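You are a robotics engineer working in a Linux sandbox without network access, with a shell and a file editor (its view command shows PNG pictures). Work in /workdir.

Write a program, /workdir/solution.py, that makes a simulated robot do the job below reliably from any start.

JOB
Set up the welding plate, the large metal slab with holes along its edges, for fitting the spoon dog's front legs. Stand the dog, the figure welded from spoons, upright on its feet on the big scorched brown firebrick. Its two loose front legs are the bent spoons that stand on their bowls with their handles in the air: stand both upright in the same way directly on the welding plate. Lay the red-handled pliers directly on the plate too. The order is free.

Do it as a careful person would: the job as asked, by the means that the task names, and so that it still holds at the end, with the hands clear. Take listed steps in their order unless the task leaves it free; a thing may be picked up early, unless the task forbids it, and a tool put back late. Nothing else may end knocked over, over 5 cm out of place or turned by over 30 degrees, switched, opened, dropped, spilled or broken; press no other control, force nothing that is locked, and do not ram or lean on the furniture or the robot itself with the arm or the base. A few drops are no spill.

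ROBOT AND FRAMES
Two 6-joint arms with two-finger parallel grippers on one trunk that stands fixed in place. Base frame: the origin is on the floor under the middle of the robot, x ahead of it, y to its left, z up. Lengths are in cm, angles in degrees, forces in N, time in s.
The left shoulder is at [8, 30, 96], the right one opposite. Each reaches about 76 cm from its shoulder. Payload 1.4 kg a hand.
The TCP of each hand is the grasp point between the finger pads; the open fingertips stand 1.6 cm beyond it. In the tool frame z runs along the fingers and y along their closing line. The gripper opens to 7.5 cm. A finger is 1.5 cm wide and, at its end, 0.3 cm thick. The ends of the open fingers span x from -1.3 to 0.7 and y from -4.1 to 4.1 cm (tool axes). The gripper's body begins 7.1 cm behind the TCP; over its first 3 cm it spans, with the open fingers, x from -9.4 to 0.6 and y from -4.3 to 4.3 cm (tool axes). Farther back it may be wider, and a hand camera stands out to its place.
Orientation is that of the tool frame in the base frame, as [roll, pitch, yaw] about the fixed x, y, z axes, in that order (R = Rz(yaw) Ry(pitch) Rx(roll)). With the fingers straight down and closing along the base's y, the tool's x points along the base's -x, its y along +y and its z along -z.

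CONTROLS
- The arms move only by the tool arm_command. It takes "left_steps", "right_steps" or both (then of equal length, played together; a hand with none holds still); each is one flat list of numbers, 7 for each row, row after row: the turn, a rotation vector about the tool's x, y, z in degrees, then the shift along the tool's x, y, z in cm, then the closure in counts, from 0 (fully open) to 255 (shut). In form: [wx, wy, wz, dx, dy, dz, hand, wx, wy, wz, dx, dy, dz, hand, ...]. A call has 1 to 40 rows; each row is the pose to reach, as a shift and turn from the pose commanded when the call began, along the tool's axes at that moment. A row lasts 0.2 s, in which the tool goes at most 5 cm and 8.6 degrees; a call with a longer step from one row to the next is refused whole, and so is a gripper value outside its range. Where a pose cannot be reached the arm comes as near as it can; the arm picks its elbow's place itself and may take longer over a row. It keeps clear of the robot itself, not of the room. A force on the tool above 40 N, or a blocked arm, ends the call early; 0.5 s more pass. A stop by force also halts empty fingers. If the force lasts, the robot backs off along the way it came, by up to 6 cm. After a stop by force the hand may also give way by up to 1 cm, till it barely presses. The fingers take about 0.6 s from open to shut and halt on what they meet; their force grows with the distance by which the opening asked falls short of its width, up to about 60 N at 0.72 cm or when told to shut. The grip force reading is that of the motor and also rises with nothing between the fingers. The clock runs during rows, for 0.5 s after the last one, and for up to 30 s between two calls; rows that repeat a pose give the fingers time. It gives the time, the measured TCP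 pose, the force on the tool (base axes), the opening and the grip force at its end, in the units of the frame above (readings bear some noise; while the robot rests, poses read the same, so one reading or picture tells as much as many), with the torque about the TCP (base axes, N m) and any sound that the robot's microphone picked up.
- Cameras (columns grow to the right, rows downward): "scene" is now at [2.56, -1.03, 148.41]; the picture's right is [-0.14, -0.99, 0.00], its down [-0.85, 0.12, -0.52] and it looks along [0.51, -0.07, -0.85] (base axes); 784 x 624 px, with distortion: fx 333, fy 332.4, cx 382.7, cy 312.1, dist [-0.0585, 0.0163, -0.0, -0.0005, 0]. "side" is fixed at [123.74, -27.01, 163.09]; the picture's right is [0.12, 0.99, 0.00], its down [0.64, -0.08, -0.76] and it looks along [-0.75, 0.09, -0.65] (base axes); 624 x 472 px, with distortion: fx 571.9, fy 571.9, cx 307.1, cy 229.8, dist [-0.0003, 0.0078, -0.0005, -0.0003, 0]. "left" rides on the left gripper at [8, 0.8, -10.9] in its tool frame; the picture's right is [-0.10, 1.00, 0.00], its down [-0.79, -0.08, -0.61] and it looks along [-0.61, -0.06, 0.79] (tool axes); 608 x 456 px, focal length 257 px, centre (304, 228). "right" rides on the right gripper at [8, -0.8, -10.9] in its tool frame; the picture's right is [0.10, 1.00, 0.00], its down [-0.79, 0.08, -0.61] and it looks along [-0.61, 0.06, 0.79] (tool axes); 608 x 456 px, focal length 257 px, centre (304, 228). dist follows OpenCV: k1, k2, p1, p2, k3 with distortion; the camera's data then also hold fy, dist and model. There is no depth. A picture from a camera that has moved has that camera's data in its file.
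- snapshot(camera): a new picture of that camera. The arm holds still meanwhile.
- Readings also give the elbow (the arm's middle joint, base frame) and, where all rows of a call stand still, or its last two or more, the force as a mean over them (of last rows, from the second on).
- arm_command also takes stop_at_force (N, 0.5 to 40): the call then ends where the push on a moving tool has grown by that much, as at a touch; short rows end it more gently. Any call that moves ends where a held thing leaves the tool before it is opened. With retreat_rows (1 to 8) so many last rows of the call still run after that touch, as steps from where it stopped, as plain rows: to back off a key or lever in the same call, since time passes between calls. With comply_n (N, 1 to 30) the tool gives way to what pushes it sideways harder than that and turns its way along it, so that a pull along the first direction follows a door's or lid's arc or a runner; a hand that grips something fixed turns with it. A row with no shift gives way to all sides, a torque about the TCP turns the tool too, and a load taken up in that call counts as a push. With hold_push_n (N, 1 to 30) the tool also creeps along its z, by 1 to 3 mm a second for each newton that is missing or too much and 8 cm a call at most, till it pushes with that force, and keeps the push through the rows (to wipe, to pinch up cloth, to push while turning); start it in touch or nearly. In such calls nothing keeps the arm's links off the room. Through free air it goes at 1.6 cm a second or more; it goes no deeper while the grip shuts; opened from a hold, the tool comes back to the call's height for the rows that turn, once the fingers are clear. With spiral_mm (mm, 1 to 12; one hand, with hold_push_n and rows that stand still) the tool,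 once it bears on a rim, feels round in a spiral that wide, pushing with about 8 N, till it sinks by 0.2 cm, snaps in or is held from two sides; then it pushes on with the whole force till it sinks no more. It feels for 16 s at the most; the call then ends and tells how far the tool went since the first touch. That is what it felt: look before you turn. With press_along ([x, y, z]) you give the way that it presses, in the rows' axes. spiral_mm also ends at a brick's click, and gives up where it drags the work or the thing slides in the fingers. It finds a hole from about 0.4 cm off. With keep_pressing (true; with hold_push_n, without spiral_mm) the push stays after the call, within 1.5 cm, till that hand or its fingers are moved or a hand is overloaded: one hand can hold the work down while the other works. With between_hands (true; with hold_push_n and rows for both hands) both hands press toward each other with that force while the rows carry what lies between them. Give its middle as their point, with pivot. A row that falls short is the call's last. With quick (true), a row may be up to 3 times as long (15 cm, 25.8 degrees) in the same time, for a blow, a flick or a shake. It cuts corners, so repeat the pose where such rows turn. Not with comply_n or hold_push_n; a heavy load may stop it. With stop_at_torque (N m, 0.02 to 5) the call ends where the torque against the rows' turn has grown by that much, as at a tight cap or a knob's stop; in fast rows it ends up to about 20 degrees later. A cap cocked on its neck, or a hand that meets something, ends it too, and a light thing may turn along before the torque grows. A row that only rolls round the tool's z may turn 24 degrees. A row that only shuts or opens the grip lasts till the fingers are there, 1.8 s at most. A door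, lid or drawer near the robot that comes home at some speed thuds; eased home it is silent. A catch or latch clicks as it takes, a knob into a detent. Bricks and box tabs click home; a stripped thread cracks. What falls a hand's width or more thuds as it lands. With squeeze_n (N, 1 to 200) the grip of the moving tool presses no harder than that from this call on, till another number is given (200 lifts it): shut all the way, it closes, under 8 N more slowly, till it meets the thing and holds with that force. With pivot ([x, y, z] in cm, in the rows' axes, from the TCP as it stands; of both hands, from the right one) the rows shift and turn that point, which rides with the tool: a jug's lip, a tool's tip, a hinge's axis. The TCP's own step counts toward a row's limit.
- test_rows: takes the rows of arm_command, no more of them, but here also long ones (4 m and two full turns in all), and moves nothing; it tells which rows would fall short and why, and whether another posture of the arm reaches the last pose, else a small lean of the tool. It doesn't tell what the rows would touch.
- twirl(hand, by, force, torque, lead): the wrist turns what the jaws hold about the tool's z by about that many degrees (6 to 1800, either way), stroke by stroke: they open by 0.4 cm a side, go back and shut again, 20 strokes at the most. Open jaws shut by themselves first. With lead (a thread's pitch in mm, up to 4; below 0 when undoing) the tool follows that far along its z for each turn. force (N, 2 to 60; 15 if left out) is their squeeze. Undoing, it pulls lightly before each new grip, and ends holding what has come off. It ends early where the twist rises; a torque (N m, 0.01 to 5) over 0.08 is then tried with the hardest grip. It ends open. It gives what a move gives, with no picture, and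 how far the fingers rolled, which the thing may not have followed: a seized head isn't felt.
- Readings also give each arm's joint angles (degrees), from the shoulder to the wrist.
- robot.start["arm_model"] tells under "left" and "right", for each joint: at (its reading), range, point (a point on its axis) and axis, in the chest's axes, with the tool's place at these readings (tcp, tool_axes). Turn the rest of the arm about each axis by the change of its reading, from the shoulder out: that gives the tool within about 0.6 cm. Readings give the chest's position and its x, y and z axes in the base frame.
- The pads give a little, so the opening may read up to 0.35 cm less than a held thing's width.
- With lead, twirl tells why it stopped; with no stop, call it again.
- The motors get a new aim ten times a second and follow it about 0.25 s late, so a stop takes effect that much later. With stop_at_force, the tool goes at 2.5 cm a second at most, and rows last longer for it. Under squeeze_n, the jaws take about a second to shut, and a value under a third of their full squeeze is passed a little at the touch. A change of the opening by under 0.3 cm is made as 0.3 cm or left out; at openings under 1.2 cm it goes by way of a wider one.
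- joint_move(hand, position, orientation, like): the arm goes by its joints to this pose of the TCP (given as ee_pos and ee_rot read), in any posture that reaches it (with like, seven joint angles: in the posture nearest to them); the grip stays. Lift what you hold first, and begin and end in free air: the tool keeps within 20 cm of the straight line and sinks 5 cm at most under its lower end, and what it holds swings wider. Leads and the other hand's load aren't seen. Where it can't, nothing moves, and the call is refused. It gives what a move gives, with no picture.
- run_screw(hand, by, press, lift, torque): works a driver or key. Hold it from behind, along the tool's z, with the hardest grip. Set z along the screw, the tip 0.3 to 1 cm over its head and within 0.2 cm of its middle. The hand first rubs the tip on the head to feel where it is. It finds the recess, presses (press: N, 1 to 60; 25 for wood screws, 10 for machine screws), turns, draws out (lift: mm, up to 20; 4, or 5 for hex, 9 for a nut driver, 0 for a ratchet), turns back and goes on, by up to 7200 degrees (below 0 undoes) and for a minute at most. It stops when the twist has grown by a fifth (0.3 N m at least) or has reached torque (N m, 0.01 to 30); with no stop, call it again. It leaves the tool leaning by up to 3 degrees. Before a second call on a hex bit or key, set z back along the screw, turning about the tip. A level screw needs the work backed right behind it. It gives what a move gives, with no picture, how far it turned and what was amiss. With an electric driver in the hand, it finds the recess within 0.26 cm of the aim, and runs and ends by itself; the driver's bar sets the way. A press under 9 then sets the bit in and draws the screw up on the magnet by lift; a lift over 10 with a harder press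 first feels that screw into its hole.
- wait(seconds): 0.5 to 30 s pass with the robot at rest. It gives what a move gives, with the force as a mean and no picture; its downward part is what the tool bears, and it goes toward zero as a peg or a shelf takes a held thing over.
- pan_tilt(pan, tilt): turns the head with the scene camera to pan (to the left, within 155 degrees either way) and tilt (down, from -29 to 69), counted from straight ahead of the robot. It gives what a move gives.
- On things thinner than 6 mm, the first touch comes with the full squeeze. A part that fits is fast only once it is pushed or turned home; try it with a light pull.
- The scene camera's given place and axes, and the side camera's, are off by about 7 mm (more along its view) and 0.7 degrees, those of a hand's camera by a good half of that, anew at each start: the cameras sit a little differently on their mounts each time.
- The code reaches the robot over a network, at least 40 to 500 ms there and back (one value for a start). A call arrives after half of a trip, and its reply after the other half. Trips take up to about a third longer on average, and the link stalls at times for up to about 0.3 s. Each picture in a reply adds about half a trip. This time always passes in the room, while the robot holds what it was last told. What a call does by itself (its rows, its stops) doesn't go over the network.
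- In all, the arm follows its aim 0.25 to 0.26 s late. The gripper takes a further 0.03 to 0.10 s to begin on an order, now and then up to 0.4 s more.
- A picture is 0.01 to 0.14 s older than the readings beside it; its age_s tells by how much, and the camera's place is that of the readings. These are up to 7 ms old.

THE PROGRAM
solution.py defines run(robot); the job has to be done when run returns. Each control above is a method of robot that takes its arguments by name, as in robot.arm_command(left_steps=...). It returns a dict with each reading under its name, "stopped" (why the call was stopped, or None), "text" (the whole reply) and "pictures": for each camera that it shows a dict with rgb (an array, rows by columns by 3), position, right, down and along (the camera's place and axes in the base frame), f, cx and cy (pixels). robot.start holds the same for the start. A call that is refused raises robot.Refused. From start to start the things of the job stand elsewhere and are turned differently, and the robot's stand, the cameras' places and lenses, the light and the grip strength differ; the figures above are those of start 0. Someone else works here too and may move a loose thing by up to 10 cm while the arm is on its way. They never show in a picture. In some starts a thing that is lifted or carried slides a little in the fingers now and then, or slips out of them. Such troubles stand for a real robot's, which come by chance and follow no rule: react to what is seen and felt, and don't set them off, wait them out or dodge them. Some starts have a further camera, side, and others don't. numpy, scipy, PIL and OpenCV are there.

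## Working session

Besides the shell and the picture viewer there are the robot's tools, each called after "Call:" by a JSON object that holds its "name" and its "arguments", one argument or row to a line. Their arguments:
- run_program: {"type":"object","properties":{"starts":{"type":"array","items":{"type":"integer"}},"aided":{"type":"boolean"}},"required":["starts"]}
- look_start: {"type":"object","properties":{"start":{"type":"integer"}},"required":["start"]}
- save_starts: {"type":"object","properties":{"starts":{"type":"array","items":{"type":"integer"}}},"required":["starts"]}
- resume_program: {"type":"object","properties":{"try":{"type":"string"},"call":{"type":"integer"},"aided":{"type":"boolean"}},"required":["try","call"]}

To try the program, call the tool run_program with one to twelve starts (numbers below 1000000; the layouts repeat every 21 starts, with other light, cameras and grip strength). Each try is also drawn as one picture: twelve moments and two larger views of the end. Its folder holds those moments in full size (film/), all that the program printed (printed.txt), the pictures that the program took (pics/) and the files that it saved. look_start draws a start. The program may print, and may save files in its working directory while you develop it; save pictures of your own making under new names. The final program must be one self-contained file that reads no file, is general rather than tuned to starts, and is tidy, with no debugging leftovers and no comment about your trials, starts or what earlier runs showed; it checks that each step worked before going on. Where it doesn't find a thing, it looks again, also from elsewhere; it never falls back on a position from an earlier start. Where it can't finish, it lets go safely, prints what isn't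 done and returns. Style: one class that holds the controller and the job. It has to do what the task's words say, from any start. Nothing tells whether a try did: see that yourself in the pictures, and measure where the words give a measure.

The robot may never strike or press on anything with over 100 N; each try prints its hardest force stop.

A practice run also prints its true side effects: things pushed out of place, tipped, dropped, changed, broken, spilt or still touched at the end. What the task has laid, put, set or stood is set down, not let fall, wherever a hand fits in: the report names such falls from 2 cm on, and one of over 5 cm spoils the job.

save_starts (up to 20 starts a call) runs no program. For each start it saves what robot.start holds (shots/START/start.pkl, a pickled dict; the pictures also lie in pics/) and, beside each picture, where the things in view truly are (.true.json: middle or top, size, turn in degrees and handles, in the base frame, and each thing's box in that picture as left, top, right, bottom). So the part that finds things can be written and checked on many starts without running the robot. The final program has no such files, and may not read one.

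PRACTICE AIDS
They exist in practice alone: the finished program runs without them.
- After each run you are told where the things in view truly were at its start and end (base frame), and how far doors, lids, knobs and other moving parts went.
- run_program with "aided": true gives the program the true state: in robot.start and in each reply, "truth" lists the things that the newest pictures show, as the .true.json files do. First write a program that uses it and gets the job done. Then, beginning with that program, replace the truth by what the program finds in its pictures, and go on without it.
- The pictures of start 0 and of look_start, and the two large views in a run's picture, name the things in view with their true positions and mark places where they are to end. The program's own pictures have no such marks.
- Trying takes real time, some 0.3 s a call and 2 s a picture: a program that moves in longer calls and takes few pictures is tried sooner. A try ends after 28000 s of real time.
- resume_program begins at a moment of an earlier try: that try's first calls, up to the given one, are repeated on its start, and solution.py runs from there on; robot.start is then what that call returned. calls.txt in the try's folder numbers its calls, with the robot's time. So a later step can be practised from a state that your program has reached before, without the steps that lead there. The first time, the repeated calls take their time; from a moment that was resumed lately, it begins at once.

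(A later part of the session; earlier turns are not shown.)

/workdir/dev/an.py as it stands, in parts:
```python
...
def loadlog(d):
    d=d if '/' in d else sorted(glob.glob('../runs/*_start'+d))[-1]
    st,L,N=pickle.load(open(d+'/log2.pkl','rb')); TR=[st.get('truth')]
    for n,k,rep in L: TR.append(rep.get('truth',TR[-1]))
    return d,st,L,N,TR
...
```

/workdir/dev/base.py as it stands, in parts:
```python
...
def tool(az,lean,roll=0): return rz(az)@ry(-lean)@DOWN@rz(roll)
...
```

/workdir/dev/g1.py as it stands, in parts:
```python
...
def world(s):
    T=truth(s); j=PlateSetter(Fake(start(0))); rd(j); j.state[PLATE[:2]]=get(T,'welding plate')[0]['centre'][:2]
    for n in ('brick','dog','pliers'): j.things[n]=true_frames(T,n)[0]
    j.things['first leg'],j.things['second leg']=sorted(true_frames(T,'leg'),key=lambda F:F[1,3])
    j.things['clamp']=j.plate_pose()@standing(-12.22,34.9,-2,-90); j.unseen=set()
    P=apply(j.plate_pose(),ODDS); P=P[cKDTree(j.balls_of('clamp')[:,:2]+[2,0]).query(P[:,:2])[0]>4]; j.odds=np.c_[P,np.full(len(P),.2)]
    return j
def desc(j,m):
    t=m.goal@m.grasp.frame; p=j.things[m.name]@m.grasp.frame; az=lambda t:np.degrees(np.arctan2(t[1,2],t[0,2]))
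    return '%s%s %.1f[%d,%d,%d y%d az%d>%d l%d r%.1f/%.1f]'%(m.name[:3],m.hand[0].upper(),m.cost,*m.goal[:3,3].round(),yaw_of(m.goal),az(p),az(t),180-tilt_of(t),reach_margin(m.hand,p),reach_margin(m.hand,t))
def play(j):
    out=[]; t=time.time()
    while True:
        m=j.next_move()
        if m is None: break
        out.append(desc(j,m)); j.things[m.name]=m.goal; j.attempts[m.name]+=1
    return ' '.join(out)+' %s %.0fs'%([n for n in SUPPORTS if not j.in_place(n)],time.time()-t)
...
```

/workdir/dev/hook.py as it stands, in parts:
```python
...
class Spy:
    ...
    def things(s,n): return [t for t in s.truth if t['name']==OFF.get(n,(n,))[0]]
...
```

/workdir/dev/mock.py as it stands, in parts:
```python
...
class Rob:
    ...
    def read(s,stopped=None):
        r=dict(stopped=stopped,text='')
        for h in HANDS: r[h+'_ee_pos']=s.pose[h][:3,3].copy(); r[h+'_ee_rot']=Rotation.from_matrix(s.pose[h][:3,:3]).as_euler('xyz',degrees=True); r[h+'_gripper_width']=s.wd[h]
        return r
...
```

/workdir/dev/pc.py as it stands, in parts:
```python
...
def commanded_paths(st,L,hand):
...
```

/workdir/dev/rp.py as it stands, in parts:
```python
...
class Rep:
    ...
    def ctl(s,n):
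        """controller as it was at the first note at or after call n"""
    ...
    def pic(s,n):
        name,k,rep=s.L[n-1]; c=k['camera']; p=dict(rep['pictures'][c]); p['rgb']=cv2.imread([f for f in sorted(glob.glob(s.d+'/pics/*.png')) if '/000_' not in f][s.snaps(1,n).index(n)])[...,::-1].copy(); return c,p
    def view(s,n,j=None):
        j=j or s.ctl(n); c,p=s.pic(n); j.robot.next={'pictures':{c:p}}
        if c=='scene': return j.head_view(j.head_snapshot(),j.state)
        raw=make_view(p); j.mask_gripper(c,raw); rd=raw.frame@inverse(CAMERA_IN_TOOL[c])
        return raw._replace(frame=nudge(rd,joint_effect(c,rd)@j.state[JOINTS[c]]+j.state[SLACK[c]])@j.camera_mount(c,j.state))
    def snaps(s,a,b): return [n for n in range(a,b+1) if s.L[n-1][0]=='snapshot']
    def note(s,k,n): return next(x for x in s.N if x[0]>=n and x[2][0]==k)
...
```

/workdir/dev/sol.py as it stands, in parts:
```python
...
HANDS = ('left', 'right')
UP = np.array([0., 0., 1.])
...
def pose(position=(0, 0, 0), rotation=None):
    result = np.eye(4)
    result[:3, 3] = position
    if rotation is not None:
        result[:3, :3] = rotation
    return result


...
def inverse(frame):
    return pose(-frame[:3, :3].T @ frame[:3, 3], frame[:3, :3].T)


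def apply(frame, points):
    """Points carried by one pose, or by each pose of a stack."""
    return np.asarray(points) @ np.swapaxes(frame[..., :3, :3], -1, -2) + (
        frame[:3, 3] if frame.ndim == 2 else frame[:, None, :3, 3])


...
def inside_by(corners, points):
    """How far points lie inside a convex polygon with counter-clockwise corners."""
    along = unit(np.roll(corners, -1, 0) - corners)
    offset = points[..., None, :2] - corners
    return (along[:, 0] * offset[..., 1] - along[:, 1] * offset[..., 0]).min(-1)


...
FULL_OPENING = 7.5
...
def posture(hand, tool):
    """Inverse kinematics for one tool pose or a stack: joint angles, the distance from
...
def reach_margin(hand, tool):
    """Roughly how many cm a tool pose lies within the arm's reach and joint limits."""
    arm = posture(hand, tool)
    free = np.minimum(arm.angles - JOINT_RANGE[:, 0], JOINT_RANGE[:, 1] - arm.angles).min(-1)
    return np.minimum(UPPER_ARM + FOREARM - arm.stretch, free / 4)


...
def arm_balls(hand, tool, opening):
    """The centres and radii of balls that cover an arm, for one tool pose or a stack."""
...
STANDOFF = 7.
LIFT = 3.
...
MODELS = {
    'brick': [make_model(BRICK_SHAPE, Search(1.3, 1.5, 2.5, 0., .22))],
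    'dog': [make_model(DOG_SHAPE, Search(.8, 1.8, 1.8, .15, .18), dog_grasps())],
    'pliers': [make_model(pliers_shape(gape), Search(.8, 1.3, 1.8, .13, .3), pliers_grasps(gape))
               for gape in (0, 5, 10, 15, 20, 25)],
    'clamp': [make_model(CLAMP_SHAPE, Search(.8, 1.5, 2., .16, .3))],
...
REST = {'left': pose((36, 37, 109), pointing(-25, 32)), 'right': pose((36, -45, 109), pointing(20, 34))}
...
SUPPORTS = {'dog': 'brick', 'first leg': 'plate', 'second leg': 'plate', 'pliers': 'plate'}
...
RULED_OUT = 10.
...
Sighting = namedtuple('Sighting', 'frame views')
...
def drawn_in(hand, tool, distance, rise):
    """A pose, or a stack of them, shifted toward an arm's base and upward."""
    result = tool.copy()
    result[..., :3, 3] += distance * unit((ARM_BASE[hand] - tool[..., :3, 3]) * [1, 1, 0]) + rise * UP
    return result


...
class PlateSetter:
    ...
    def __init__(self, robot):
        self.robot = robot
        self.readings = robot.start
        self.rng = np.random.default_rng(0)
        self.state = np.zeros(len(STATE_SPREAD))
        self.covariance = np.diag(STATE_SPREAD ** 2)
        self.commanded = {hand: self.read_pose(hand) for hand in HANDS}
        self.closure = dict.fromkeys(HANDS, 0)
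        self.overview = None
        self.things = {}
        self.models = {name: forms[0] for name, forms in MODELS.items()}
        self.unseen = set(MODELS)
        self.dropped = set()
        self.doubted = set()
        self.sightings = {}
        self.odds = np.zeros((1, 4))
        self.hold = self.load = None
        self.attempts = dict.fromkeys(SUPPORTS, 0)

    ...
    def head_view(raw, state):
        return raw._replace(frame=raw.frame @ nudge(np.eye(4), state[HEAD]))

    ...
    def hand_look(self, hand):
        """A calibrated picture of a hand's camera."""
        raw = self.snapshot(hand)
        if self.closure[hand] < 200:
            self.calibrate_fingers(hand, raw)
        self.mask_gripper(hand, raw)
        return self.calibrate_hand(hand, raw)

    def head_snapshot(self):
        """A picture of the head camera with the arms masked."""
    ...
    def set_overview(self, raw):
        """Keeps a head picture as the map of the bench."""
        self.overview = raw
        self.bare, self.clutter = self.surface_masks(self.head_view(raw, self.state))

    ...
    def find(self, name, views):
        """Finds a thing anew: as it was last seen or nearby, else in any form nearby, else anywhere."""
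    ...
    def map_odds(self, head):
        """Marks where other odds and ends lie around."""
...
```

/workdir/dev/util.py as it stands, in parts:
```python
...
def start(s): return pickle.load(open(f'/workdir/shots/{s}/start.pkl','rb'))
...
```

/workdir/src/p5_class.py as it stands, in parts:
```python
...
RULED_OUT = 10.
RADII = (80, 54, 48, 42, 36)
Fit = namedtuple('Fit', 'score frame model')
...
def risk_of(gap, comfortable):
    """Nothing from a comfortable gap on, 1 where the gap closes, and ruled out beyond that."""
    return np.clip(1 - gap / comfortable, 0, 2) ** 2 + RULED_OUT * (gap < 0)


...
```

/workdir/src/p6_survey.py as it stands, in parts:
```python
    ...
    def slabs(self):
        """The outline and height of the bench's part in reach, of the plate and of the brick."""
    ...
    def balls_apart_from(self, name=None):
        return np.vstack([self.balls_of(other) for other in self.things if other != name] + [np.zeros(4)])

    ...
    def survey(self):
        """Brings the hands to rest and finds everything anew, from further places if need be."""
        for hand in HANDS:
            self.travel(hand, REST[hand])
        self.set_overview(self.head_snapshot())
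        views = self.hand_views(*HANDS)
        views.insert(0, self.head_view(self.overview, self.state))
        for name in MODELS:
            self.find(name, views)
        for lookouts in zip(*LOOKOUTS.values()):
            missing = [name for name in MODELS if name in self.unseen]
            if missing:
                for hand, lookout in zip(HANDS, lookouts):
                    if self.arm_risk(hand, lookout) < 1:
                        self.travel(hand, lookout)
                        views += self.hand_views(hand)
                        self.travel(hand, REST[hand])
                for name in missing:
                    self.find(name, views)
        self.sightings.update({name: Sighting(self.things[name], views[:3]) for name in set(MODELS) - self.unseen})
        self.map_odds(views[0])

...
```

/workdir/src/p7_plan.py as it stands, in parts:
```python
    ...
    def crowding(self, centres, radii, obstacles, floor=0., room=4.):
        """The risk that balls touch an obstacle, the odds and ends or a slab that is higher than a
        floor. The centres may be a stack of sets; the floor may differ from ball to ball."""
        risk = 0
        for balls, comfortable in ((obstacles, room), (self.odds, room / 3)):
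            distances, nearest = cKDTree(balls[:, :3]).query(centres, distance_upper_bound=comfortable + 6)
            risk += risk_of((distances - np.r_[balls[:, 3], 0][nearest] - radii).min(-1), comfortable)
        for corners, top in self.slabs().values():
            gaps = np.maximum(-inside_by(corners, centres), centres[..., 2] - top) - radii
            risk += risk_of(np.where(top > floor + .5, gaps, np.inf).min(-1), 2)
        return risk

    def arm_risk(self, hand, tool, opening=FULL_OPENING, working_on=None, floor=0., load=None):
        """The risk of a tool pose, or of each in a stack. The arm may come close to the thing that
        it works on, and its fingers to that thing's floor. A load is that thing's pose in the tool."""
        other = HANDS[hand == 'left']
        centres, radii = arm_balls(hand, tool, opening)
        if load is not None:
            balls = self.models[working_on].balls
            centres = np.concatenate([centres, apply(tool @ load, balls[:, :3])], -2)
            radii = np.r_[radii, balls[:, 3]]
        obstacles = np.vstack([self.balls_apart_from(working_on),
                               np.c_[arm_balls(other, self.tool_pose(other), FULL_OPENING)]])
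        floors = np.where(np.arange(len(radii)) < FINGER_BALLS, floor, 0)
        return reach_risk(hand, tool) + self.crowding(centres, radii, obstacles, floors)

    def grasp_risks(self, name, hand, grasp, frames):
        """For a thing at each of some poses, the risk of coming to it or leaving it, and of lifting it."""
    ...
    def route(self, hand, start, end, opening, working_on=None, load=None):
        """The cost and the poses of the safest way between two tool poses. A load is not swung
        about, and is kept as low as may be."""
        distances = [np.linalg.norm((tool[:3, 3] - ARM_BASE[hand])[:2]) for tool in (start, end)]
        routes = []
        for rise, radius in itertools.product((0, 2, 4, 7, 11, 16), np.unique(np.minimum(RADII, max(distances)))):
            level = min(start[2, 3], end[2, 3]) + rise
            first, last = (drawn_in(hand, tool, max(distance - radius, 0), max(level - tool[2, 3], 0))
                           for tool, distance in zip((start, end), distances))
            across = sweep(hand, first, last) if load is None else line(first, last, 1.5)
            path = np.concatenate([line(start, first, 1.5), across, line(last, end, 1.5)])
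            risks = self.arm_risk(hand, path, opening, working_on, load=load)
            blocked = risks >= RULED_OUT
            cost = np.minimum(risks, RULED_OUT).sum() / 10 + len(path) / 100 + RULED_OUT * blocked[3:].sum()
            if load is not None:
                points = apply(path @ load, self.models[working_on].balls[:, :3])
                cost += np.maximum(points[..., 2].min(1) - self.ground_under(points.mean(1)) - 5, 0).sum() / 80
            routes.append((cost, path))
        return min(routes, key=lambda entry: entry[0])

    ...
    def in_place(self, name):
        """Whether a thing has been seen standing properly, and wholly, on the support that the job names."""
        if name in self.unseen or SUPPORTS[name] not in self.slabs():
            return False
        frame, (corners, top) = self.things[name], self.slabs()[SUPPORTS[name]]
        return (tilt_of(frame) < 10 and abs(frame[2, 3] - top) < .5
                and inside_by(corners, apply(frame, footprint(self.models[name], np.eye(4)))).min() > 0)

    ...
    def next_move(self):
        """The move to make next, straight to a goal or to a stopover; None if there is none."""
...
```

```bash
cd /workdir/dev; cat mock.py; cat rp.py; cat g1.py; cat r1.py; cat f8.py; cat mk.sh mkdev.sh
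```

```text
"""kinematic mock: exercises the control flow (vision results are overridden by the truth)"""
from g1 import *
import itertools
class Rob:
    class Refused(Exception): pass
    def __init__(s,w,ev):
        s.T=dict(w.things); s.w=w; s.pose={h:REST[h].copy() for h in HANDS}; s.cmd=dict(s.pose); s.wd=dict.fromkeys(HANDS,7.5); s.held=None; s.n=0; s.ev=ev; s.lifts=0
        s.pics=start(0)['pictures']; s.start=s.read()
    def read(s,stopped=None):
        r=dict(stopped=stopped,text='')
        for h in HANDS: r[h+'_ee_pos']=s.pose[h][:3,3].copy(); r[h+'_ee_rot']=Rotation.from_matrix(s.pose[h][:3,:3]).as_euler('xyz',degrees=True); r[h+'_gripper_width']=s.wd[h]
        return r
    def snapshot(s,camera): return {'pictures':{camera:s.pics[camera]}}
    def arm_command(s,**k):
        s.n+=1; (key,rows),=k.items(); h=key[:-6]; base=s.cmd[h]; prev=base
        for w in np.reshape(rows,(-1,7)):
            t=base@pose(w[3:6],turn(*w[:3])); assert alike(t,prev,5,8.6),'step'; prev=t; s.cmd[h]=t
            if reach_margin(h,t)<-.2: print('REACH',reach_margin(h,t))
            P=apply(t,FINGERTIPS)
            if s.held: P=np.vstack([P,apply(t@s.held[1],s.j.models[s.held[0]].balls[:,:3])-[0,0,.7*(s.held[0]=='pliers')]])
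            t=raised(t,max((s.w.ground_under(P)-P[:,2]).max(),0)); s.pose[h]=t; o=7.5*(1-w[6]/255)
            if s.held:
                n=s.held[0]; s.T[n]=t@s.held[1]; s.steps+=1
                if o>1.5 or(o>.5 and s.wd[h]<.5): s.held=None; s.wd[h]=o
                elif s.ev.get('slip')==(s.lifts,s.steps):
                    F=s.T[n]; s.T[n]=standing(*F[:2,3],s.w.ground_under(F[:3,3]),yaw_of(F))@s.j.models[n].rests[s.ev.get('rest',0)]; s.held=None; s.wd[h]=0; s.cmd[h]=t; return s.read('the held thing left the tool')
                elif s.ev.get('stop')==(s.lifts,s.steps): s.cmd[h]=t; return s.read('force')
            else:
                if o<.1 and s.wd[h]>.1:
                    for n in SUPPORTS:
                        if np.linalg.norm(apply(s.T[n],s.j.models[n].balls[:,:3])-t[:3,3],axis=1).min()<2: s.held=n,inverse(t)@s.T[n]; s.lifts+=1; s.steps=0; o=np.mean(s.cur.grasp.widths)
                s.wd[h]=o
        return s.read()
class M(PlateSetter):
    def note(s,*a):
        if a[0]=='move': s.robot.cur=a[1]; print(desc(s,a[1]),end=' ',flush=True)
        if a[0]=='trouble': print('!!',a[1],end=' ')
    def start_up(s): s.state=s.robot.w.state; s.odds=s.robot.w.odds
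    def hand_look(s,h): return s.snapshot(h),True
    def map_odds(s,h): pass
    def find(s,n,v):
        F=s.robot.T[n]; s.things[n]=F; s.unseen.discard(n); r=s.rest_of(n); G=F@inverse(r); s.things[n]=standing(*G[:2,3],s.ground_under(G[:3,3]) if n in SUPPORTS else G[2,3],yaw_of(G))@r
    def fit(s,m,v,F,*a): return Fit(1,F,m)
    def measure_load(s,v): l=s.load; super().measure_load(v); s.load=l; return True
if __name__=='__main__':
    r=Rob(world(int(sys.argv[1])),eval(sys.argv[2]) if len(sys.argv)>2 else {}); j=r.j=M(r); j.work(); print('calls',r.n)
from an import *
class Rep:
    def __init__(s,d):
        s.d,s.st,s.L,s.N,s.TR=loadlog(d)
    def ctl(s,n):
        """controller as it was at the first note at or after call n"""
        nt=next((x for x in s.N if x[0]>=n),s.N[-1]); j=PlateSetter(Fake(s.st)); j.state=nt[3].copy(); j.things=dict(nt[4]); j.load=nt[5]
        j.covariance=[x for x in s.N if x[2][0]=='head' and x[0]<=max(n,5)][-1][2][1].copy()
        for name,k,rep in s.L[:n]:
            if name!='snapshot': j.readings=rep
            for h in HANDS:
                if h+'_steps' in k: j.closure[h]=k[h+'_steps'][-1]
        return j
    def pic(s,n):
        name,k,rep=s.L[n-1]; c=k['camera']; p=dict(rep['pictures'][c]); p['rgb']=cv2.imread([f for f in sorted(glob.glob(s.d+'/pics/*.png')) if '/000_' not in f][s.snaps(1,n).index(n)])[...,::-1].copy(); return c,p
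    def view(s,n,j=None):
        j=j or s.ctl(n); c,p=s.pic(n); j.robot.next={'pictures':{c:p}}
        if c=='scene': return j.head_view(j.head_snapshot(),j.state)
        raw=make_view(p); j.mask_gripper(c,raw); rd=raw.frame@inverse(CAMERA_IN_TOOL[c])
        return raw._replace(frame=nudge(rd,joint_effect(c,rd)@j.state[JOINTS[c]]+j.state[SLACK[c]])@j.camera_mount(c,j.state))
    def snaps(s,a,b): return [n for n in range(a,b+1) if s.L[n-1][0]=='snapshot']
    def note(s,k,n): return next(x for x in s.N if x[0]>=n and x[2][0]==k)
    def true(s,n,kind,j):
        E=inverse(est2true(j.state,s.TR)); return [E@F for F in true_frames(s.TR[n],kind)]
def over(v,items,crop=None,k=2):
    im=cv2.resize(v.rgb,None,fx=k,fy=k,interpolation=cv2.INTER_CUBIC); hid=cv2.resize(v.hidden,None,fx=k,fy=k)>0; im[hid,2]=np.minimum(im[hid,2],200)+55; P=[]
    for kind,F,col in items:
        eye=apply(inverse(F),v.frame[:3,3]); e=outline(SHAPES[kind],eye,np.linalg.norm(eye)/v.focal[0],.4); px=(project(v,apply(F,e.points))+.5)*k-.5; P.append(px)
        for p in px: cv2.circle(im,(int(round(p[0])),int(round(p[1]))),1,col,-1)
    if crop:
        P=np.vstack(P); lo=np.clip(P.min(0)-crop*k,0,np.array(im.shape[1::-1])-20).astype(int); hi=np.maximum(P.max(0)+crop*k,20).astype(int); im=im[lo[1]:hi[1],lo[0]:hi[0]]
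    return im
G_,R_,Y_=(0,255,0),(255,0,0),(255,255,0)
from f1 import *
J,_,_,_=list(load())[2]; ODDS=apply(inverse(J.plate_pose()),pickle.load(open('world.pkl','rb'))[2][2][:-1,:3])
def rd(j):
    j.readings=dict(j.readings)
    for h in HANDS: j.readings[h+'_ee_pos']=REST[h][:3,3]; j.readings[h+'_ee_rot']=Rotation.from_matrix(REST[h][:3,:3]).as_euler('xyz',degrees=True)
def world(s):
    T=truth(s); j=PlateSetter(Fake(start(0))); rd(j); j.state[PLATE[:2]]=get(T,'welding plate')[0]['centre'][:2]
    for n in ('brick','dog','pliers'): j.things[n]=true_frames(T,n)[0]
    j.things['first leg'],j.things['second leg']=sorted(true_frames(T,'leg'),key=lambda F:F[1,3])
    j.things['clamp']=j.plate_pose()@standing(-12.22,34.9,-2,-90); j.unseen=set()
    P=apply(j.plate_pose(),ODDS); P=P[cKDTree(j.balls_of('clamp')[:,:2]+[2,0]).query(P[:,:2])[0]>4]; j.odds=np.c_[P,np.full(len(P),.2)]
    return j
def desc(j,m):
    t=m.goal@m.grasp.frame; p=j.things[m.name]@m.grasp.frame; az=lambda t:np.degrees(np.arctan2(t[1,2],t[0,2]))
    return '%s%s %.1f[%d,%d,%d y%d az%d>%d l%d r%.1f/%.1f]'%(m.name[:3],m.hand[0].upper(),m.cost,*m.goal[:3,3].round(),yaw_of(m.goal),az(p),az(t),180-tilt_of(t),reach_margin(m.hand,p),reach_margin(m.hand,t))
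def play(j):
    out=[]; t=time.time()
    while True:
        m=j.next_move()
        if m is None: break
        out.append(desc(j,m)); j.things[m.name]=m.goal; j.attempts[m.name]+=1
    return ' '.join(out)+' %s %.0fs'%([n for n in SUPPORTS if not j.in_place(n)],time.time()-t)
if __name__=='__main__':
    for s in map(int,sys.argv[1:]): print(s,play(world(s)),flush=True)
import sys,pickle,time,glob
from util import show,truth,get,start
from sol import *
from t2 import draw,tile,true_frames,in_est
np.set_printoptions(precision=2,suppress=True,linewidth=200)
class Fake:
    def __init__(s,st): s.start=st
    def snapshot(s,camera): return s.next
def shots(d):
    """yields (j, camera) with j's readings set as at that snapshot"""
    st,L=pickle.load(open(d+'/log.pkl','rb')); r=Fake(st); j=PlateSetter(r); j.truth=st.get('truth')
    for n,k,rep in L:
        if 'truth' in rep: j.truth=rep['truth']
        if n=='snapshot':
            r.next=rep; yield j,k['camera']
        else:
            j.readings=rep
            for h in HANDS:
                if h+'_steps' in k: j.closure[h]=k[h+'_steps'][-1]
RUNS=sorted(glob.glob('../runs/011_*'))
if __name__=='__main__':
    ims=[]
    for d in RUNS:
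        j,c=next(shots(d)); raw=j.head_snapshot(); px=j.find_holes(raw); ok=j.locate_plate(raw)
        im=raw.rgb.copy(); im[raw.hidden>0,1]=np.minimum(im[raw.hidden>0,1],190)+60
        for p in px: cv2.circle(im,tuple(map(int,p)),7,(255,0,0),1)
        ims.append(im[130:420,110:710]); print(d,len(px),ok)
    show(tile(ims[:6],1200))
from f1 import *
for j,views,T,s in load():
    for rnd in range(2):
        t=time.time(); out=[]; j.note=lambda *a:out.append('%s %.2f'%(a[1][:3],a[2]))
        for n in MODELS: j.find(n,views)
        err=[min(np.linalg.norm((F-G)[:2,3])+abs(twist_between(F,G)[2])/10 for G in T.get(KINDS[n],[j.plate_pose()@standing(-12.2,34.9,-2,-90)])) for n,F in j.things.items()]
        print(s[-4:],np.array(err).round(1),*out,[m is j.models['pliers'] for m in MODELS['pliers']].index(True),j.unseen,'%.0fs'%(time.time()-t))
#!/bin/bash
# builds /workdir/dev/sol.py (clean + dev aliases) from the parts
cat /workdir/src/p*.py > /workdir/dev/sol.py
cat >> /workdir/dev/sol.py <<'F'
KINDS={n:n.split()[-1] for n in MODELS}; SHAPES={KINDS[n]:m[0].parts for n,m in MODELS.items()}; SEARCHES={KINDS[n]:m[0].search for n,m in MODELS.items()}
F
#!/bin/bash
/workdir/dev/mk.sh; cat /workdir/dev/sol.py /workdir/dev/hook2.py > /workdir/solution.py
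```

```bash
cd /workdir/dev; export OMP_NUM_THREADS=1 OPENBLAS_NUM_THREADS=1; cat > cpu.py <<'E'
from pc import *
import collections
for s_ in sys.argv[1:]:
    d,st,L,N,TR=loadlog(s_); acc=collections.Counter(); cnt=collections.Counter(); prev=0
    for n,t,a,*_ in N:
        k=a[0]+(':'+a[1][:3] if a[0] in('found','load') else ''); acc[k]+=t-prev; cnt[k]+=1; prev=t
    print(s_,' '.join('%s %.0f/%d'%(k,v,cnt[k]) for k,v in acc.most_common(14)))
    for hand in HANDS:
        CP=commanded_paths(st,L,hand); out=[]
        for n,(c,P) in CP.items():
            if len(P)>12:
                rep=L[n-1][2]; out.append('%s%.1f'%('L' if rep[hand+'_gripper_width']<2 else 'e',rep[hand+'_ee_pos'][2]-P[-1][2,3]))
        print(hand,' '.join(out))
E
python cpu.py 119 116 101; /usr/bin/time -v python g1.py 0 2>&1 | egrep "^0|Maximum res"; /usr/bin/time -v python -c "import sol" 2>&1 | egrep "Maximum res"
```

```text
119 found:bri 78/12 move 57/6 head 44/26 down 35/8 found:sec 25/7 found:dog 20/7 found:pli 20/7 found:fir 19/7 found:cla 15/7 goal 12/6 load:pli 8/4 load:dog 4/2 load:fir 2/4 other 2/83
left e-0.1 L0.3 e0.0 L-1.4 L-0.5 e-0.4 L-1.3 e0.0
right e0.1 L-1.1 e-0.4 L-0.1 e0.3 L0.4
116 found:bri 66/7 move 34/6 head 33/26 found:dog 22/7 found:pli 21/7 found:fir 19/7 found:sec 18/7 found:cla 15/7 goal 12/6 gripped 10/6 load:dog 4/2 load:pli 4/2 load:fir 3/4 load:sec 3/4
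left e-0.0 e0.2 L0.1 e-0.2 L0.5 e-0.1 L-1.4 e-0.2
right e0.0 L-1.7 e-0.3 e0.2 L0.1 e0.2 L-0.1 e-0.5
101 head 71/22 move 36/5 found:sec 22/6 found:dog 20/6 found:bri 19/6 found:fir 19/6 found:pli 18/6 found:cla 13/6 goal 10/5 down 10/6 load:pli 5/2 load:dog 4/2 load:fir 2/4 other 2/75
left e-0.2 L0.2 e-0.1 e0.6 L-0.9 e-0.3
right e0.0 L-1.2 e0.5 L0.1
```

```bash
cd /workdir/dev; export OMP_NUM_THREADS=1 OPENBLAS_NUM_THREADS=1; cat > mem.py <<'E'
import resource,tracemalloc
from g1 import *
rss=lambda:resource.getrusage(resource.RUSAGE_SELF).ru_maxrss//1024
print('base',rss()); j=world(0); tracemalloc.start()
import functools
def wrap(n):
    f=getattr(PlateSetter,n)
    def g(s,*a,**k):
        tracemalloc.reset_peak(); b=tracemalloc.get_traced_memory()[0]; t=time.time(); r=f(s,*a,**k); P[n]=max(P.get(n,0),(tracemalloc.get_traced_memory()[1]-b)>>20); T[n]=T.get(n,0)+time.time()-t; return r
    setattr(PlateSetter,n,g)
P={};T={}
for n in ('spots','route','goal_choices','grasp_risks'): wrap(n)
print(play(j)); print(P,T,rss())
E
python mem.py; cat > mem2.py <<'E'
import resource,tracemalloc
from rp import *
rss=lambda:resource.getrusage(resource.RUSAGE_SELF).ru_maxrss//1024
R=Rep('116'); print('base',rss()); n=R.note('found',40)[0]; j=R.ctl(n); S=R.snaps(1,n)[-3:]; print(S,[R.L[i-1][1] for i in S])
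tracemalloc.start()
def T(name,f):
    tracemalloc.reset_peak(); b=tracemalloc.get_traced_memory()[0]; t=time.time(); r=f(); c,p=tracemalloc.get_traced_memory(); print(name,'peak',(p-b)>>20,'kept',(c-b)>>20,'%.1fs'%(time.time()-t)); return r
c,p=R.pic(S[0]); j.robot.next={'pictures':{c:p}}; T('overview',lambda:j.set_overview(j.head_snapshot()))
views=[j.head_view(j.overview,j.state)]
for i in S[1:]:
    c,p=R.pic(i); j.robot.next={'pictures':{c:p}}; views.append(T('look',lambda:j.hand_look(c))[0])
j.unseen=set()
for nme in MODELS: T(nme,lambda:j.find(nme,views))
T('odds',lambda:j.map_odds(views[0])); print(rss())
E
python mem2.py
```

```text
base 267
dogR 1.2[58,-8,90 y-120 az-57>-25 l55 r9.8/5.2] firR 2.1[61,-36,87 y100 az14>16 l55 r3.6/10.6] secL 3.0[45,-19,87 y-120 az-5>-36 l55 r11.2/3.3] secR 0.7[46,-42,87 y-120 az-43>-43 l36 r8.5/13.2] pliL 2.1[44,-24,87 y-90 az-61>-61 l46 r9.1/3.7] [] 89s
{'spots': 65, 'grasp_risks': 5, 'goal_choices': 2, 'route': 1} {'spots': 3.5820815563201904, 'grasp_risks': 45.95103645324707, 'goal_choices': 19.449029684066772, 'route': 36.32382273674011} 267
base 108
[51, 52, 53] [{'camera': 'scene'}, {'camera': 'left'}, {'camera': 'right'}]
overview peak 78 kept 3 0.6s
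look peak 50 kept 1 0.9s
look peak 50 kept 1 1.1s
brick peak 66 kept 59 3.3s
dog peak 11 kept 3 5.4s
pliers peak 39 kept 31 8.2s
clamp peak 42 kept 35 3.0s
first leg peak 14 kept 7 4.2s
second leg peak 5 kept 0 3.9s
odds peak 15 kept 0 0.2s
284
```

```bash
cd /workdir; cp -r src src_ctx4; python - <<'E'
import re
p='src/p7_plan.py'; s=open(p).read()
s=s.replace('''    def arm_risk(self, hand, tool, opening=FULL_OPENING, working_on=None, floor=0., load=None):
        """The risk of a tool pose, or of each in a stack. The arm may come close to the thing that
        it works on, and its fingers to that thing's floor. A load is that thing's pose in the tool."""''','''    def arm_risk(self, hand, tool, opening=FULL_OPENING, working_on=None, floor=0., load=None, sag=0.):
        """The risk of a tool pose, or of each in a stack. The arm may come close to the thing that
        it works on, and its fingers to that thing's floor. A load is that thing's pose in the tool.
        A moving arm sags below its pose, and strays sideways by a third of that."""''')
s=s.replace("self.crowding(centres, radii, obstacles, floors)","self.crowding(centres - sag * UP, radii + sag / 3, obstacles, floors)")
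s=s.replace('''            risks = self.arm_risk(hand, path, opening, working_on, load=load)
            blocked = risks >= RULED_OUT
            cost = np.minimum(risks, RULED_OUT).sum() / 10 + len(path) / 100 + RULED_OUT * blocked[3:].sum()
''','''            risks = self.arm_risk(hand, path, opening, working_on, load=load, sag=.6 if load is None else 1.5)
            blocked = risks >= RULED_OUT
            cost = np.minimum(risks, RULED_OUT).sum() / 7 + len(path) / 100 + RULED_OUT * blocked[3:].sum()
''')
s=s.replace("- 5, 0).sum() / 80","- 5, 0).sum() / 200")
s=s.replace("(0, 2, 4, 7, 11, 16)","(0, 3, 5, 7, 11, 16)")
open(p,'w').write(s)
p='src/p6_survey.py'; s=open(p).read()
s=s.replace('''        self.sightings.update({name: Sighting(self.things[name], views[:3]) for name in set(MODELS) - self.unseen})
''','''        kept = [view._replace(cache={}) for view in views[:3]]
        self.sightings.update({name: Sighting(self.things[name], kept) for name in set(MODELS) - self.unseen})
''')
open(p,'w').write(s)
E
cd dev; ./mk.sh; export OMP_NUM_THREADS=1 OPENBLAS_NUM_THREADS=1; cat > g2.py <<'E'
from g1 import *
def gaps(j,hand,path,opening,name=None,load=None):
    c,r=arm_balls(hand,path,opening)
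    if load is not None:
        B=j.models[name].balls; c=np.concatenate([c,apply(path@load,B[:,:3])],-2); r=np.r_[r,B[:,3]]
    O=j.balls_apart_from(name); d,i=cKDTree(O[:,:3]).query(c); g1=(d-O[i,3]-r).min()
    g2=min((np.maximum(-inside_by(co,c),c[...,2]-top)-r)[2:-2].min() for co,top in j.slabs().values())
    return '%.1f/%.1f'%(g1,g2)
def play2(j):
    out=[]; t=time.time()
    while True:
        m=j.next_move()
        if m is None: break
        tk,lv=(F@m.grasp.frame for F in (j.things[m.name],m.goal)); ld=inverse(m.grasp.frame)
        p1=j.route(m.hand,REST[m.hand],tk@pose((0,0,-STANDOFF)),m.grasp.opening)[1]; p2=j.route(m.hand,drawn_in(m.hand,tk,1,LIFT),drawn_in(m.hand,lv,1,LIFT),.5,m.name,ld)[1]
        out.append('%s%s %.1f(%d,%d) e%s L%s h%.0f'%(m.name[:3],m.hand[0].upper(),m.cost,*m.goal[:2,3],gaps(j,m.hand,p1,m.grasp.opening),gaps(j,m.hand,p2,.5,m.name,ld),(p2@ld)[:,2,3].max()))
        j.things[m.name]=m.goal; j.attempts[m.name]+=1
    return ' | '.join(out)+' %s %.0fs'%([n for n in SUPPORTS if not j.in_place(n)],time.time()-t)
if __name__=='__main__':
    for s in map(int,sys.argv[1:]): print(s,play2(world(s)),flush=True)
E
(python g2.py 0 1 2 4 9 > /tmp/a.txt &  python g2.py 11 14 17 18 20 > /tmp/b.txt; wait); cat /tmp/a.txt /tmp/b.txt
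```

```text
0 dogR 1.4(58,-8) e3.3/13.2 L11.5/4.7 h95 | firR 3.1(61,-35) e3.9/9.0 L1.6/5.0 h99 | secL 3.7(45,-19) e3.9/12.6 L4.2/1.4 h93 | secR 1.0(49,-44) e3.6/11.5 L8.4/4.7 h93 | pliL 2.4(44,-24) e4.6/5.7 L3.5/2.4 h95 [] 65s
1 dogR 1.5(58,-12) e3.3/13.2 L11.2/4.7 h95 | firR 1.8(49,-39) e3.6/8.0 L3.5/4.7 h95 | secL 3.9(51,1) e3.4/14.1 L4.7/4.1 h91 | secR 1.8(62,-29) e3.6/9.5 L2.6/3.3 h95 | pliL 3.7(43,-26) e4.6/5.8 L2.6/2.7 h95 [] 47s
2 dogR 2.6(58,-3) e3.3/13.2 L11.7/4.7 h95 | firL 3.4(45,-13) e3.6/11.8 L5.3/3.2 h95 | firR 0.9(53,-36) e3.4/12.1 L6.5/4.1 h93 | secL 3.5(45,-15) e3.6/13.4 L3.2/2.0 h91 | secR 1.3(62,-26) e3.6/9.5 L3.7/4.7 h93 | pliL 2.2(46,-18) e4.5/6.2 L3.6/2.3 h95 [] 60s
4 dogR 1.6(64,-8) e3.5/10.9 L9.4/4.7 h95 | firL 4.0(49,-17) e2.2/12.9 L3.7/1.8 h95 | firR 0.9(58,-38) e3.4/12.1 L9.9/3.7 h93 | secL 3.8(49,-17) e3.9/12.9 L2.7/1.2 h91 | secR 1.0(68,-26) e3.9/8.8 L4.4/3.9 h93 | pliL 3.0(49,-23) e4.6/5.8 L3.2/2.0 h95 [] 47s
9 dogR 5.1(53,-3) e0.5/15.7 L12.0/4.7 h95 | firR 3.7(43,-19) e3.9/5.1 L3.3/4.7 h95 | firR 0.6(52,-36) e3.4/13.1 L8.8/4.7 h93 | secL 3.9(41,-13) e3.9/12.1 L2.8/3.2 h95 | secR 0.9(40,-42) e3.4/12.1 L7.6/4.7 h93 | pliL 2.0(40,-18) e5.7/6.7 L4.3/2.9 h95 [] 59s
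11 dogR 2.0(62,-3) e3.5/10.9 L10.1/4.0 h95 | firL 3.9(49,-13) e2.5/12.9 L3.0/2.7 h95 | firR 0.8(58,-33) e3.4/10.1 L8.1/4.5 h93 | secL 5.3(49,-13) e3.7/11.5 L1.8/2.1 h91 | secR 0.9(49,-45) e3.4/10.1 L9.1/4.7 h93 | pliL 2.5(49,-20) e4.6/5.7 L3.5/3.1 h95 [] 68s
14 dogR 1.4(58,-8) e3.3/13.2 L11.5/4.7 h95 | firR 3.9(53,-36) e3.8/5.1 L1.1/5.3 h99 | secL 3.7(45,-19) e3.9/10.1 L4.2/1.4 h93 | secR 1.1(44,-50) e3.6/11.5 L7.1/4.7 h93 | pliL 2.6(44,-24) e4.6/5.7 L3.5/2.4 h95 [] 54s
17 dogR 1.5(58,-12) e3.3/13.2 L11.2/4.7 h95 | firR 2.4(49,-47) e3.5/8.1 L3.3/4.7 h95 | secL 4.6(51,1) e3.7/13.7 L4.1/4.1 h91 | secR 1.8(61,-33) e3.6/9.5 L2.6/3.3 h95 | pliL 3.5(43,-26) e4.6/5.8 L2.6/2.7 h95 [] 48s
18 dogR 2.0(62,-3) e3.5/10.9 L10.1/4.0 h95 | firL 4.5(49,-15) e3.8/12.9 L2.3/4.0 h95 | firR 1.0(52,-38) e3.4/10.1 L6.9/4.7 h93 | secL 4.4(49,-15) e3.8/11.0 L7.0/2.7 h91 | secR 1.1(64,-27) e3.6/9.5 L4.8/4.2 h93 | pliL 2.4(50,-18) e4.6/5.7 L3.7/2.4 h95 [] 51s
20 dogR 1.9(53,-12) e3.1/17.4 L11.7/4.7 h95 | firR 2.4(40,-51) e2.9/8.0 L2.8/4.7 h95 | secR 3.4(56,-35) e3.9/9.7 L0.7/5.3 h99 | pliL 2.7(38,-29) e4.6/6.7 L2.9/4.2 h95 [] 48s
```

```bash
cd /workdir/dev; export OMP_NUM_THREADS=1 OPENBLAS_NUM_THREADS=1; python - <<'E'
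s=open('g2.py').read()
s=s.replace("g1=(d-O[i,3]-r).min()","G=d-O[i,3]-r; g1=G.min(); k=np.unravel_index(G.argmin(),G.shape)")
s=s.replace("return '%.1f/%.1f'%(g1,g2)","""who=[n for n in j.things if n!=name for _ in j.models[n].balls]
    return '%.1f/%.1f'%(g1,g2)+('<pose %d/%d ball %d %s %s>'%(k[0],len(path),k[1],who[i[k]][:3],O[i[k],:3].round()) if g1<2.2 else '')""")
open('g2.py','w').write(s)
E
(python g2.py 0 9 > /tmp/a.txt &  python g2.py 14 20 > /tmp/b.txt; wait); cat /tmp/a.txt /tmp/b.txt
```

```text
0 dogR 1.4(58,-8) e3.3/13.2 L11.5/4.7 h95 | firR 3.1(61,-35) e3.9/9.0 L1.6/5.0<pose 4/46 ball 36 cla [42.  9. 91.]> h99 | secL 3.7(45,-19) e3.9/12.6 L4.2/1.4 h93 | secR 1.0(49,-44) e3.6/11.5 L8.4/4.7 h93 | pliL 2.4(44,-24) e4.6/5.7 L3.5/2.4 h95 [] 43s
9 dogR 5.1(53,-3) e0.5/15.7<pose 45/56 ball 0 dog [ 43. -28. 105.]> L12.0/4.7 h95 | firR 3.7(43,-19) e3.9/5.1 L3.3/4.7 h95 | firR 0.6(52,-36) e3.4/13.1 L8.8/4.7 h93 | secL 3.9(41,-13) e3.9/12.1 L2.8/3.2 h95 | secR 0.9(40,-42) e3.4/12.1 L7.6/4.7 h93 | pliL 2.0(40,-18) e5.7/6.7 L4.3/2.9 h95 [] 55s
14 dogR 1.4(58,-8) e3.3/13.2 L11.5/4.7 h95 | firR 3.9(53,-36) e3.8/5.1 L1.1/5.3<pose 3/45 ball 42 cla [42. 10. 92.]> h99 | secL 3.7(45,-19) e3.9/10.1 L4.2/1.4 h93 | secR 1.1(44,-50) e3.6/11.5 L7.1/4.7 h93 | pliL 2.6(44,-24) e4.6/5.7 L3.5/2.4 h95 [] 46s
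20 dogR 1.9(53,-12) e3.1/17.4 L11.7/4.7 h95 | firR 2.4(40,-51) e2.9/8.0 L2.8/4.7 h95 | secR 3.4(56,-35) e3.9/9.7 L0.7/5.3<pose 27/49 ball 0 dog [ 49. -18. 108.]> h99 | pliL 2.7(38,-29) e4.6/6.7 L2.9/4.2 h95 [] 44s
```

```bash
cd /workdir; python - <<'E'
p='src/p7_plan.py'; s=open(p).read()
s=s.replace('''        for balls, comfortable in ((obstacles, room), (self.odds, room / 3)):
            distances, nearest = cKDTree(balls[:, :3]).query(centres, distance_upper_bound=comfortable + 6)
            risk += risk_of((distances - np.r_[balls[:, 3], 0][nearest] - radii).min(-1), comfortable)
''','''        for balls, comfortable, tight in ((obstacles, room, 1.6), (self.odds, room / 3, .1)):
            distances, nearest = cKDTree(balls[:, :3]).query(centres, distance_upper_bound=comfortable + 6)
            gaps = (distances - np.r_[balls[:, 3], 0][nearest] - radii).min(-1)
            risk += risk_of(gaps, comfortable) + 4 * np.clip(1 - gaps / tight, 0, 1) ** 2
''')
open(p,'w').write(s)
p='src/p5_class.py'; s=open(p).read()
s=s.replace("RADII = (80, 54, 48, 42, 36)","RADII = (80, 54, 48, 42, 36, 30)")
open(p,'w').write(s)
E
cd dev; ./mk.sh; export OMP_NUM_THREADS=1 OPENBLAS_NUM_THREADS=1; (python g2.py 0 9 10 3 5 > /tmp/a.txt &  python g2.py 14 20 11 13 6 > /tmp/b.txt; wait); cat /tmp/a.txt /tmp/b.txt
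```

```text
0 dogR 1.4(58,-8) e3.3/13.2 L11.5/4.7 h95 | firL 3.6(45,-19) e3.9/10.6 L4.5/2.8 h95 | firR 0.9(56,-39) e3.4/10.1 L5.9/4.7 h93 | secL 3.7(45,-19) e3.9/12.6 L4.2/1.4 h93 | secR 1.1(44,-48) e3.4/10.1 L7.3/4.7 h93 | pliL 2.4(44,-24) e4.6/5.7 L3.5/2.4 h95 [] 51s
9 dogR 5.5(53,-3) e3.1/15.6 L12.0/4.7 h95 | firR 4.0(45,-23) e3.9/5.1 L2.3/4.7 h95 | firR 0.5(55,-35) e3.4/13.7 L11.5/4.7 h93 | secL 3.6(39,-11) e3.9/10.1 L3.9/1.3 h93 | secR 0.8(40,-42) e3.4/12.1 L9.8/3.8 h93 | pliL 2.0(40,-18) e5.7/6.7 L4.3/2.9 h95 [] 65s
10 dogR 1.6(53,-8) e3.1/15.6 L11.9/4.7 h95 | firL 3.4(39,-17) e3.6/13.0 L4.0/2.0 h95 | firR 1.4(41,-44) e3.4/11.5 L9.4/4.1 h93 | secL 4.2(47,7) e3.4/14.5 L4.7/4.2 h91 | secR 1.9(56,-39) e3.6/7.5 L1.8/3.2<pose 16/40 ball 4 dog [ 50. -13. 104.]> h95 | pliL 2.1(41,-23) e4.4/6.7 L3.0/1.9 h95 [] 63s
3 dogR 1.4(58,-8) e3.3/13.2 L11.5/4.7 h95 | firL 3.5(45,-19) e3.8/12.6 L4.2/2.8 h95 | firR 0.9(56,-39) e3.4/10.1 L5.9/4.7 h93 | secL 3.7(45,-19) e3.9/10.1 L4.2/1.4 h93 | secR 1.1(44,-48) e3.4/10.1 L7.3/4.7 h93 | pliL 2.4(44,-24) e4.6/5.7 L3.5/2.4 h95 [] 62s
5 dogR 1.4(58,-8) e3.3/13.2 L11.5/4.7 h95 | firL 3.9(45,-19) e1.8/12.9<pose 25/26 ball 1 sec [48. 20. 96.]> L3.1/4.2 h95 | firR 1.0(56,-35) e3.4/10.1 L5.6/4.2 h93 | secL 3.7(45,-19) e3.9/10.1 L4.2/1.4 h93 | secR 1.0(44,-45) e3.4/10.1 L7.8/4.2 h93 | pliL 2.4(44,-24) e4.6/5.7 L3.5/2.4 h95 [] 46s
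14 dogR 1.4(58,-8) e3.3/13.2 L11.5/4.7 h95 | firR 4.9(49,-25) e3.8/5.1 L1.6/4.7<pose 20/34 ball 5 dog [ 55. -14. 106.]> h95 | firR 0.5(52,-36) e3.4/13.8 L9.4/4.7 h93 | secL 3.7(45,-19) e3.9/10.1 L4.2/1.4 h93 | secR 1.1(44,-48) e3.4/10.1 L6.2/4.7 h93 | pliL 2.7(44,-23) e4.5/6.4 L3.6/1.9 h95 [] 54s
20 dogR 1.5(53,-12) e3.1/15.6 L11.7/4.7 h95 | firR 2.4(40,-51) e2.9/8.0 L2.8/4.7 h95 | secR 3.6(58,-44) e3.7/12.6 L2.7/5.0 h99 | pliL 2.7(38,-29) e4.6/6.7 L2.9/4.2 h95 [] 49s
11 dogR 2.0(62,-3) e3.5/10.9 L10.1/4.0 h95 | firL 3.9(49,-13) e2.5/12.9 L3.0/2.7 h95 | firR 0.8(59,-32) e3.4/10.1 L8.1/3.9 h93 | secL 5.5(49,-13) e3.7/11.5 L5.2/2.1 h91 | secR 0.8(49,-42) e3.4/10.1 L9.1/4.7 h93 | pliL 2.5(49,-20) e4.6/5.7 L3.5/3.1 h95 [] 51s
13 dogR 1.6(64,-8) e3.5/10.9 L9.5/4.7 h95 | firL 4.5(53,5) e3.2/13.8 L2.5/3.6 h91 | firR 2.3(52,-41) e3.9/7.3 L2.6/2.7 h93 | secL 3.9(49,-17) e3.9/10.6 L3.0/1.2 h91 | secR 0.9(62,-27) e3.6/9.5 L6.0/3.9 h93 | pliL 3.1(49,-23) e4.6/5.8 L3.2/2.0 h95 [] 62s
6 dogR 2.6(58,-3) e3.3/13.2 L11.7/4.7 h95 | firL 4.2(45,-15) e3.8/12.9 L1.7/4.7<pose 2/30 ball 41 cla [42. 16. 92.]> h95 | firR 1.1(52,-38) e3.3/10.1 L6.5/4.7 h93 | secL 3.5(45,-15) e3.6/15.3 L3.0/2.0 h91 | secR 1.2(62,-27) e3.6/9.5 L4.9/4.7 h93 | pliL 2.2(46,-18) e4.5/6.2 L3.6/2.3 h95 [] 53s
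```

```bash
cd /workdir/dev; export OMP_NUM_THREADS=1 OPENBLAS_NUM_THREADS=1; grep -n "tight\|sag" ../src/p7_plan.py | cut -c1-160; python - <<'E'
s=open('g2.py').read()
s=s.replace("""    g2=min((np.maximum(-inside_by(co,c),c[...,2]-top)-r)[2:-2].min() for co,top in j.slabs().values())
""","""    H={n:(np.maximum(-inside_by(co,c),c[...,2]-top)-r)[2:-2] for n,(co,top) in j.slabs().items()}; sn=min(H,key=lambda n:H[n].min()); g2=H[sn].min(); k2=np.unravel_index(H[sn].argmin(),H[sn].shape)
""")
s=s.replace("if g1<2.2 else '')","if g1<2.2 else '')+('{%s pose %d/%d ball %d %s}'%(sn,k2[0]+2,len(path),k2[1],c[k2[0]+2,k2[1]].round(1)) if g2<2.1 else '')")
open('g2.py','w').write(s)
E
(python g2.py 0 > /tmp/a.txt &  python g2.py 13 > /tmp/b.txt; wait); cat /tmp/a.txt /tmp/b.txt
cat > /tmp/q.py <<'E'
import sys; sys.path.insert(0,'.')
from g1 import *
j=world(9); m=j.next_move(); tk,lv=(F@m.grasp.frame for F in (j.things[m.name],m.goal))
print(desc(j,m),m.grasp.cost,j.grasp_risks('dog',m.hand,m.grasp,np.array([j.things['dog'],m.goal])),j.route(m.hand,REST[m.hand],tk@pose((0,0,-STANDOFF)),4)[0],j.route(m.hand,drawn_in(m.hand,tk,1,LIFT),drawn_in(m.hand,lv,1,LIFT),.5,m.name,inverse(m.grasp.frame))[0],m.costs.min())
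E
python /tmp/q.py
```

```text
8:        for balls, comfortable, tight in ((obstacles, room, 1.6), (self.odds, room / 3, .1)):
11:            risk += risk_of(gaps, comfortable) + 4 * np.clip(1 - gaps / tight, 0, 1) ** 2
17:    def arm_risk(self, hand, tool, opening=FULL_OPENING, working_on=None, floor=0., load=None, sag=0.):
20:        A moving arm sags below its pose, and strays sideways by a third of that."""
30:        return reach_risk(hand, tool) + self.crowding(centres - sag * UP, radii + sag / 3, obstacles, floors)
53:            risks = self.arm_risk(hand, path, opening, working_on, load=load, sag=.6 if load is None else 1.5)
0 dogR 1.4(58,-8) e3.3/13.2 L11.5/4.7 h95 | firL 3.6(45,-19) e3.9/10.6 L4.5/2.8 h95 | firR 0.9(56,-39) e3.4/10.1 L5.9/4.7 h93 | secL 3.7(45,-19) e3.9/12.6 L4.2/1.4{brick pose 36/41 ball 42 [ 42.6 -10.8  90.6]} h93 | secR 1.1(44,-48) e3.4/10.1 L7.3/4.7 h93 | pliL 2.4(44,-24) e4.6/5.7 L3.5/2.4 h95 [] 51s
13 dogR 1.6(64,-8) e3.5/10.9 L9.5/4.7 h95 | firL 4.5(53,5) e3.2/13.8 L2.5/3.6 h91 | firR 2.3(52,-41) e3.9/7.3 L2.6/2.7 h93 | secL 3.9(49,-17) e3.9/10.6 L3.0/1.2{brick pose 34/38 ball 41 [ 47.5 -10.6  90.2]} h91 | secR 0.9(62,-27) e3.6/9.5 L6.0/3.9 h93 | pliL 3.1(49,-23) e4.6/5.8 L3.2/2.0{brick pose 36/39 ball 49 [ 48.8 -12.2  92. ]} h95 [] 48s
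dogR 5.5[54,-4,90 y-109 az-55>-13 l48 r7.0/5.2] 0.02 [0.37 0.  ] 4.2774136449323406 0.4562629315277522 0.2578799080312365
```

```bash
cd /workdir; python - <<'E'
p='src/p7_plan.py'; s=open(p).read()
s=s.replace("gaps = np.maximum(-inside_by(corners, centres), centres[..., 2] - top) - radii","gaps = np.maximum(-inside_by(corners, centres) - .7, centres[..., 2] - top) - radii")
open(p,'w').write(s)
E
cd dev; ./mk.sh; export OMP_NUM_THREADS=1 OPENBLAS_NUM_THREADS=1; cat >> /tmp/q.py <<'E'
p=j.route(m.hand,REST[m.hand],tk@pose((0,0,-STANDOFF)),4)[1]
for t,r,a in list(zip(p,reach_margin('right',p),j.arm_risk('right',p,4,sag=.6)))[::4]: print(t[:3,3].round(),'%.1f %.1f'%(r,a),posture('right',t).angles.round())
E
python /tmp/q.py
```

```text
dogR 5.5[54,-4,90 y-109 az-55>-13 l48 r7.0/5.2] 0.02 [0.37 0.  ] 4.2774136449323406 0.4562629315277522 0.2578799080312365
[ 35. -44. 109.] 2.6 0.1 [-35.   2.  79.  78.  27. -50.]
[ 33. -43. 109.] 2.4 0.1 [-33.  -3.  84.  78.  25. -45.]
[ 33. -41. 108.] 2.3 0.1 [-29.  -3.  85.  79.  19. -36.]
[ 32. -40. 108.] 2.2 0.2 [-24.  -3.  85.  79.  14. -26.]
[ 32. -38. 107.] 2.2 0.2 [-20.  -3.  86.  79.   9. -16.]
[ 32. -37. 107.] 2.1 0.2 [-15.  -3.  86.  80.   4.  -6.]
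[ 32. -35. 106.] 2.0 0.3 [-11.  -2.  87.  80.  -2.   4.]
[ 32. -34. 106.] 1.9 0.3 [-6. -2. 87. 81. -7. 14.]
[ 33. -33. 106.] 1.8 0.4 [ -2.  -2.  88.  81. -12.  24.]
[ 33. -32. 106.] 1.7 0.4 [  3.  -2.  88.  81. -18.  34.]
[ 33. -30. 106.] 1.6 0.5 [  7.  -2.  89.  82. -23.  43.]
[ 34. -29. 106.] 1.5 0.6 [ 11.  -2.  89.  82. -28.  53.]
[ 34. -28. 106.] 1.4 0.6 [ 16.  -2.  90.  82. -33.  63.]
[ 35. -27. 106.] 1.3 0.7 [ 20.  -1.  90.  83. -39.  73.]
[ 35. -26. 106.] 1.2 0.8 [ 25.  -1.  91.  83. -44.  83.]
[ 37. -25. 107.] 1.4 0.6 [ 27.   1.  88.  82. -48.  89.]
```

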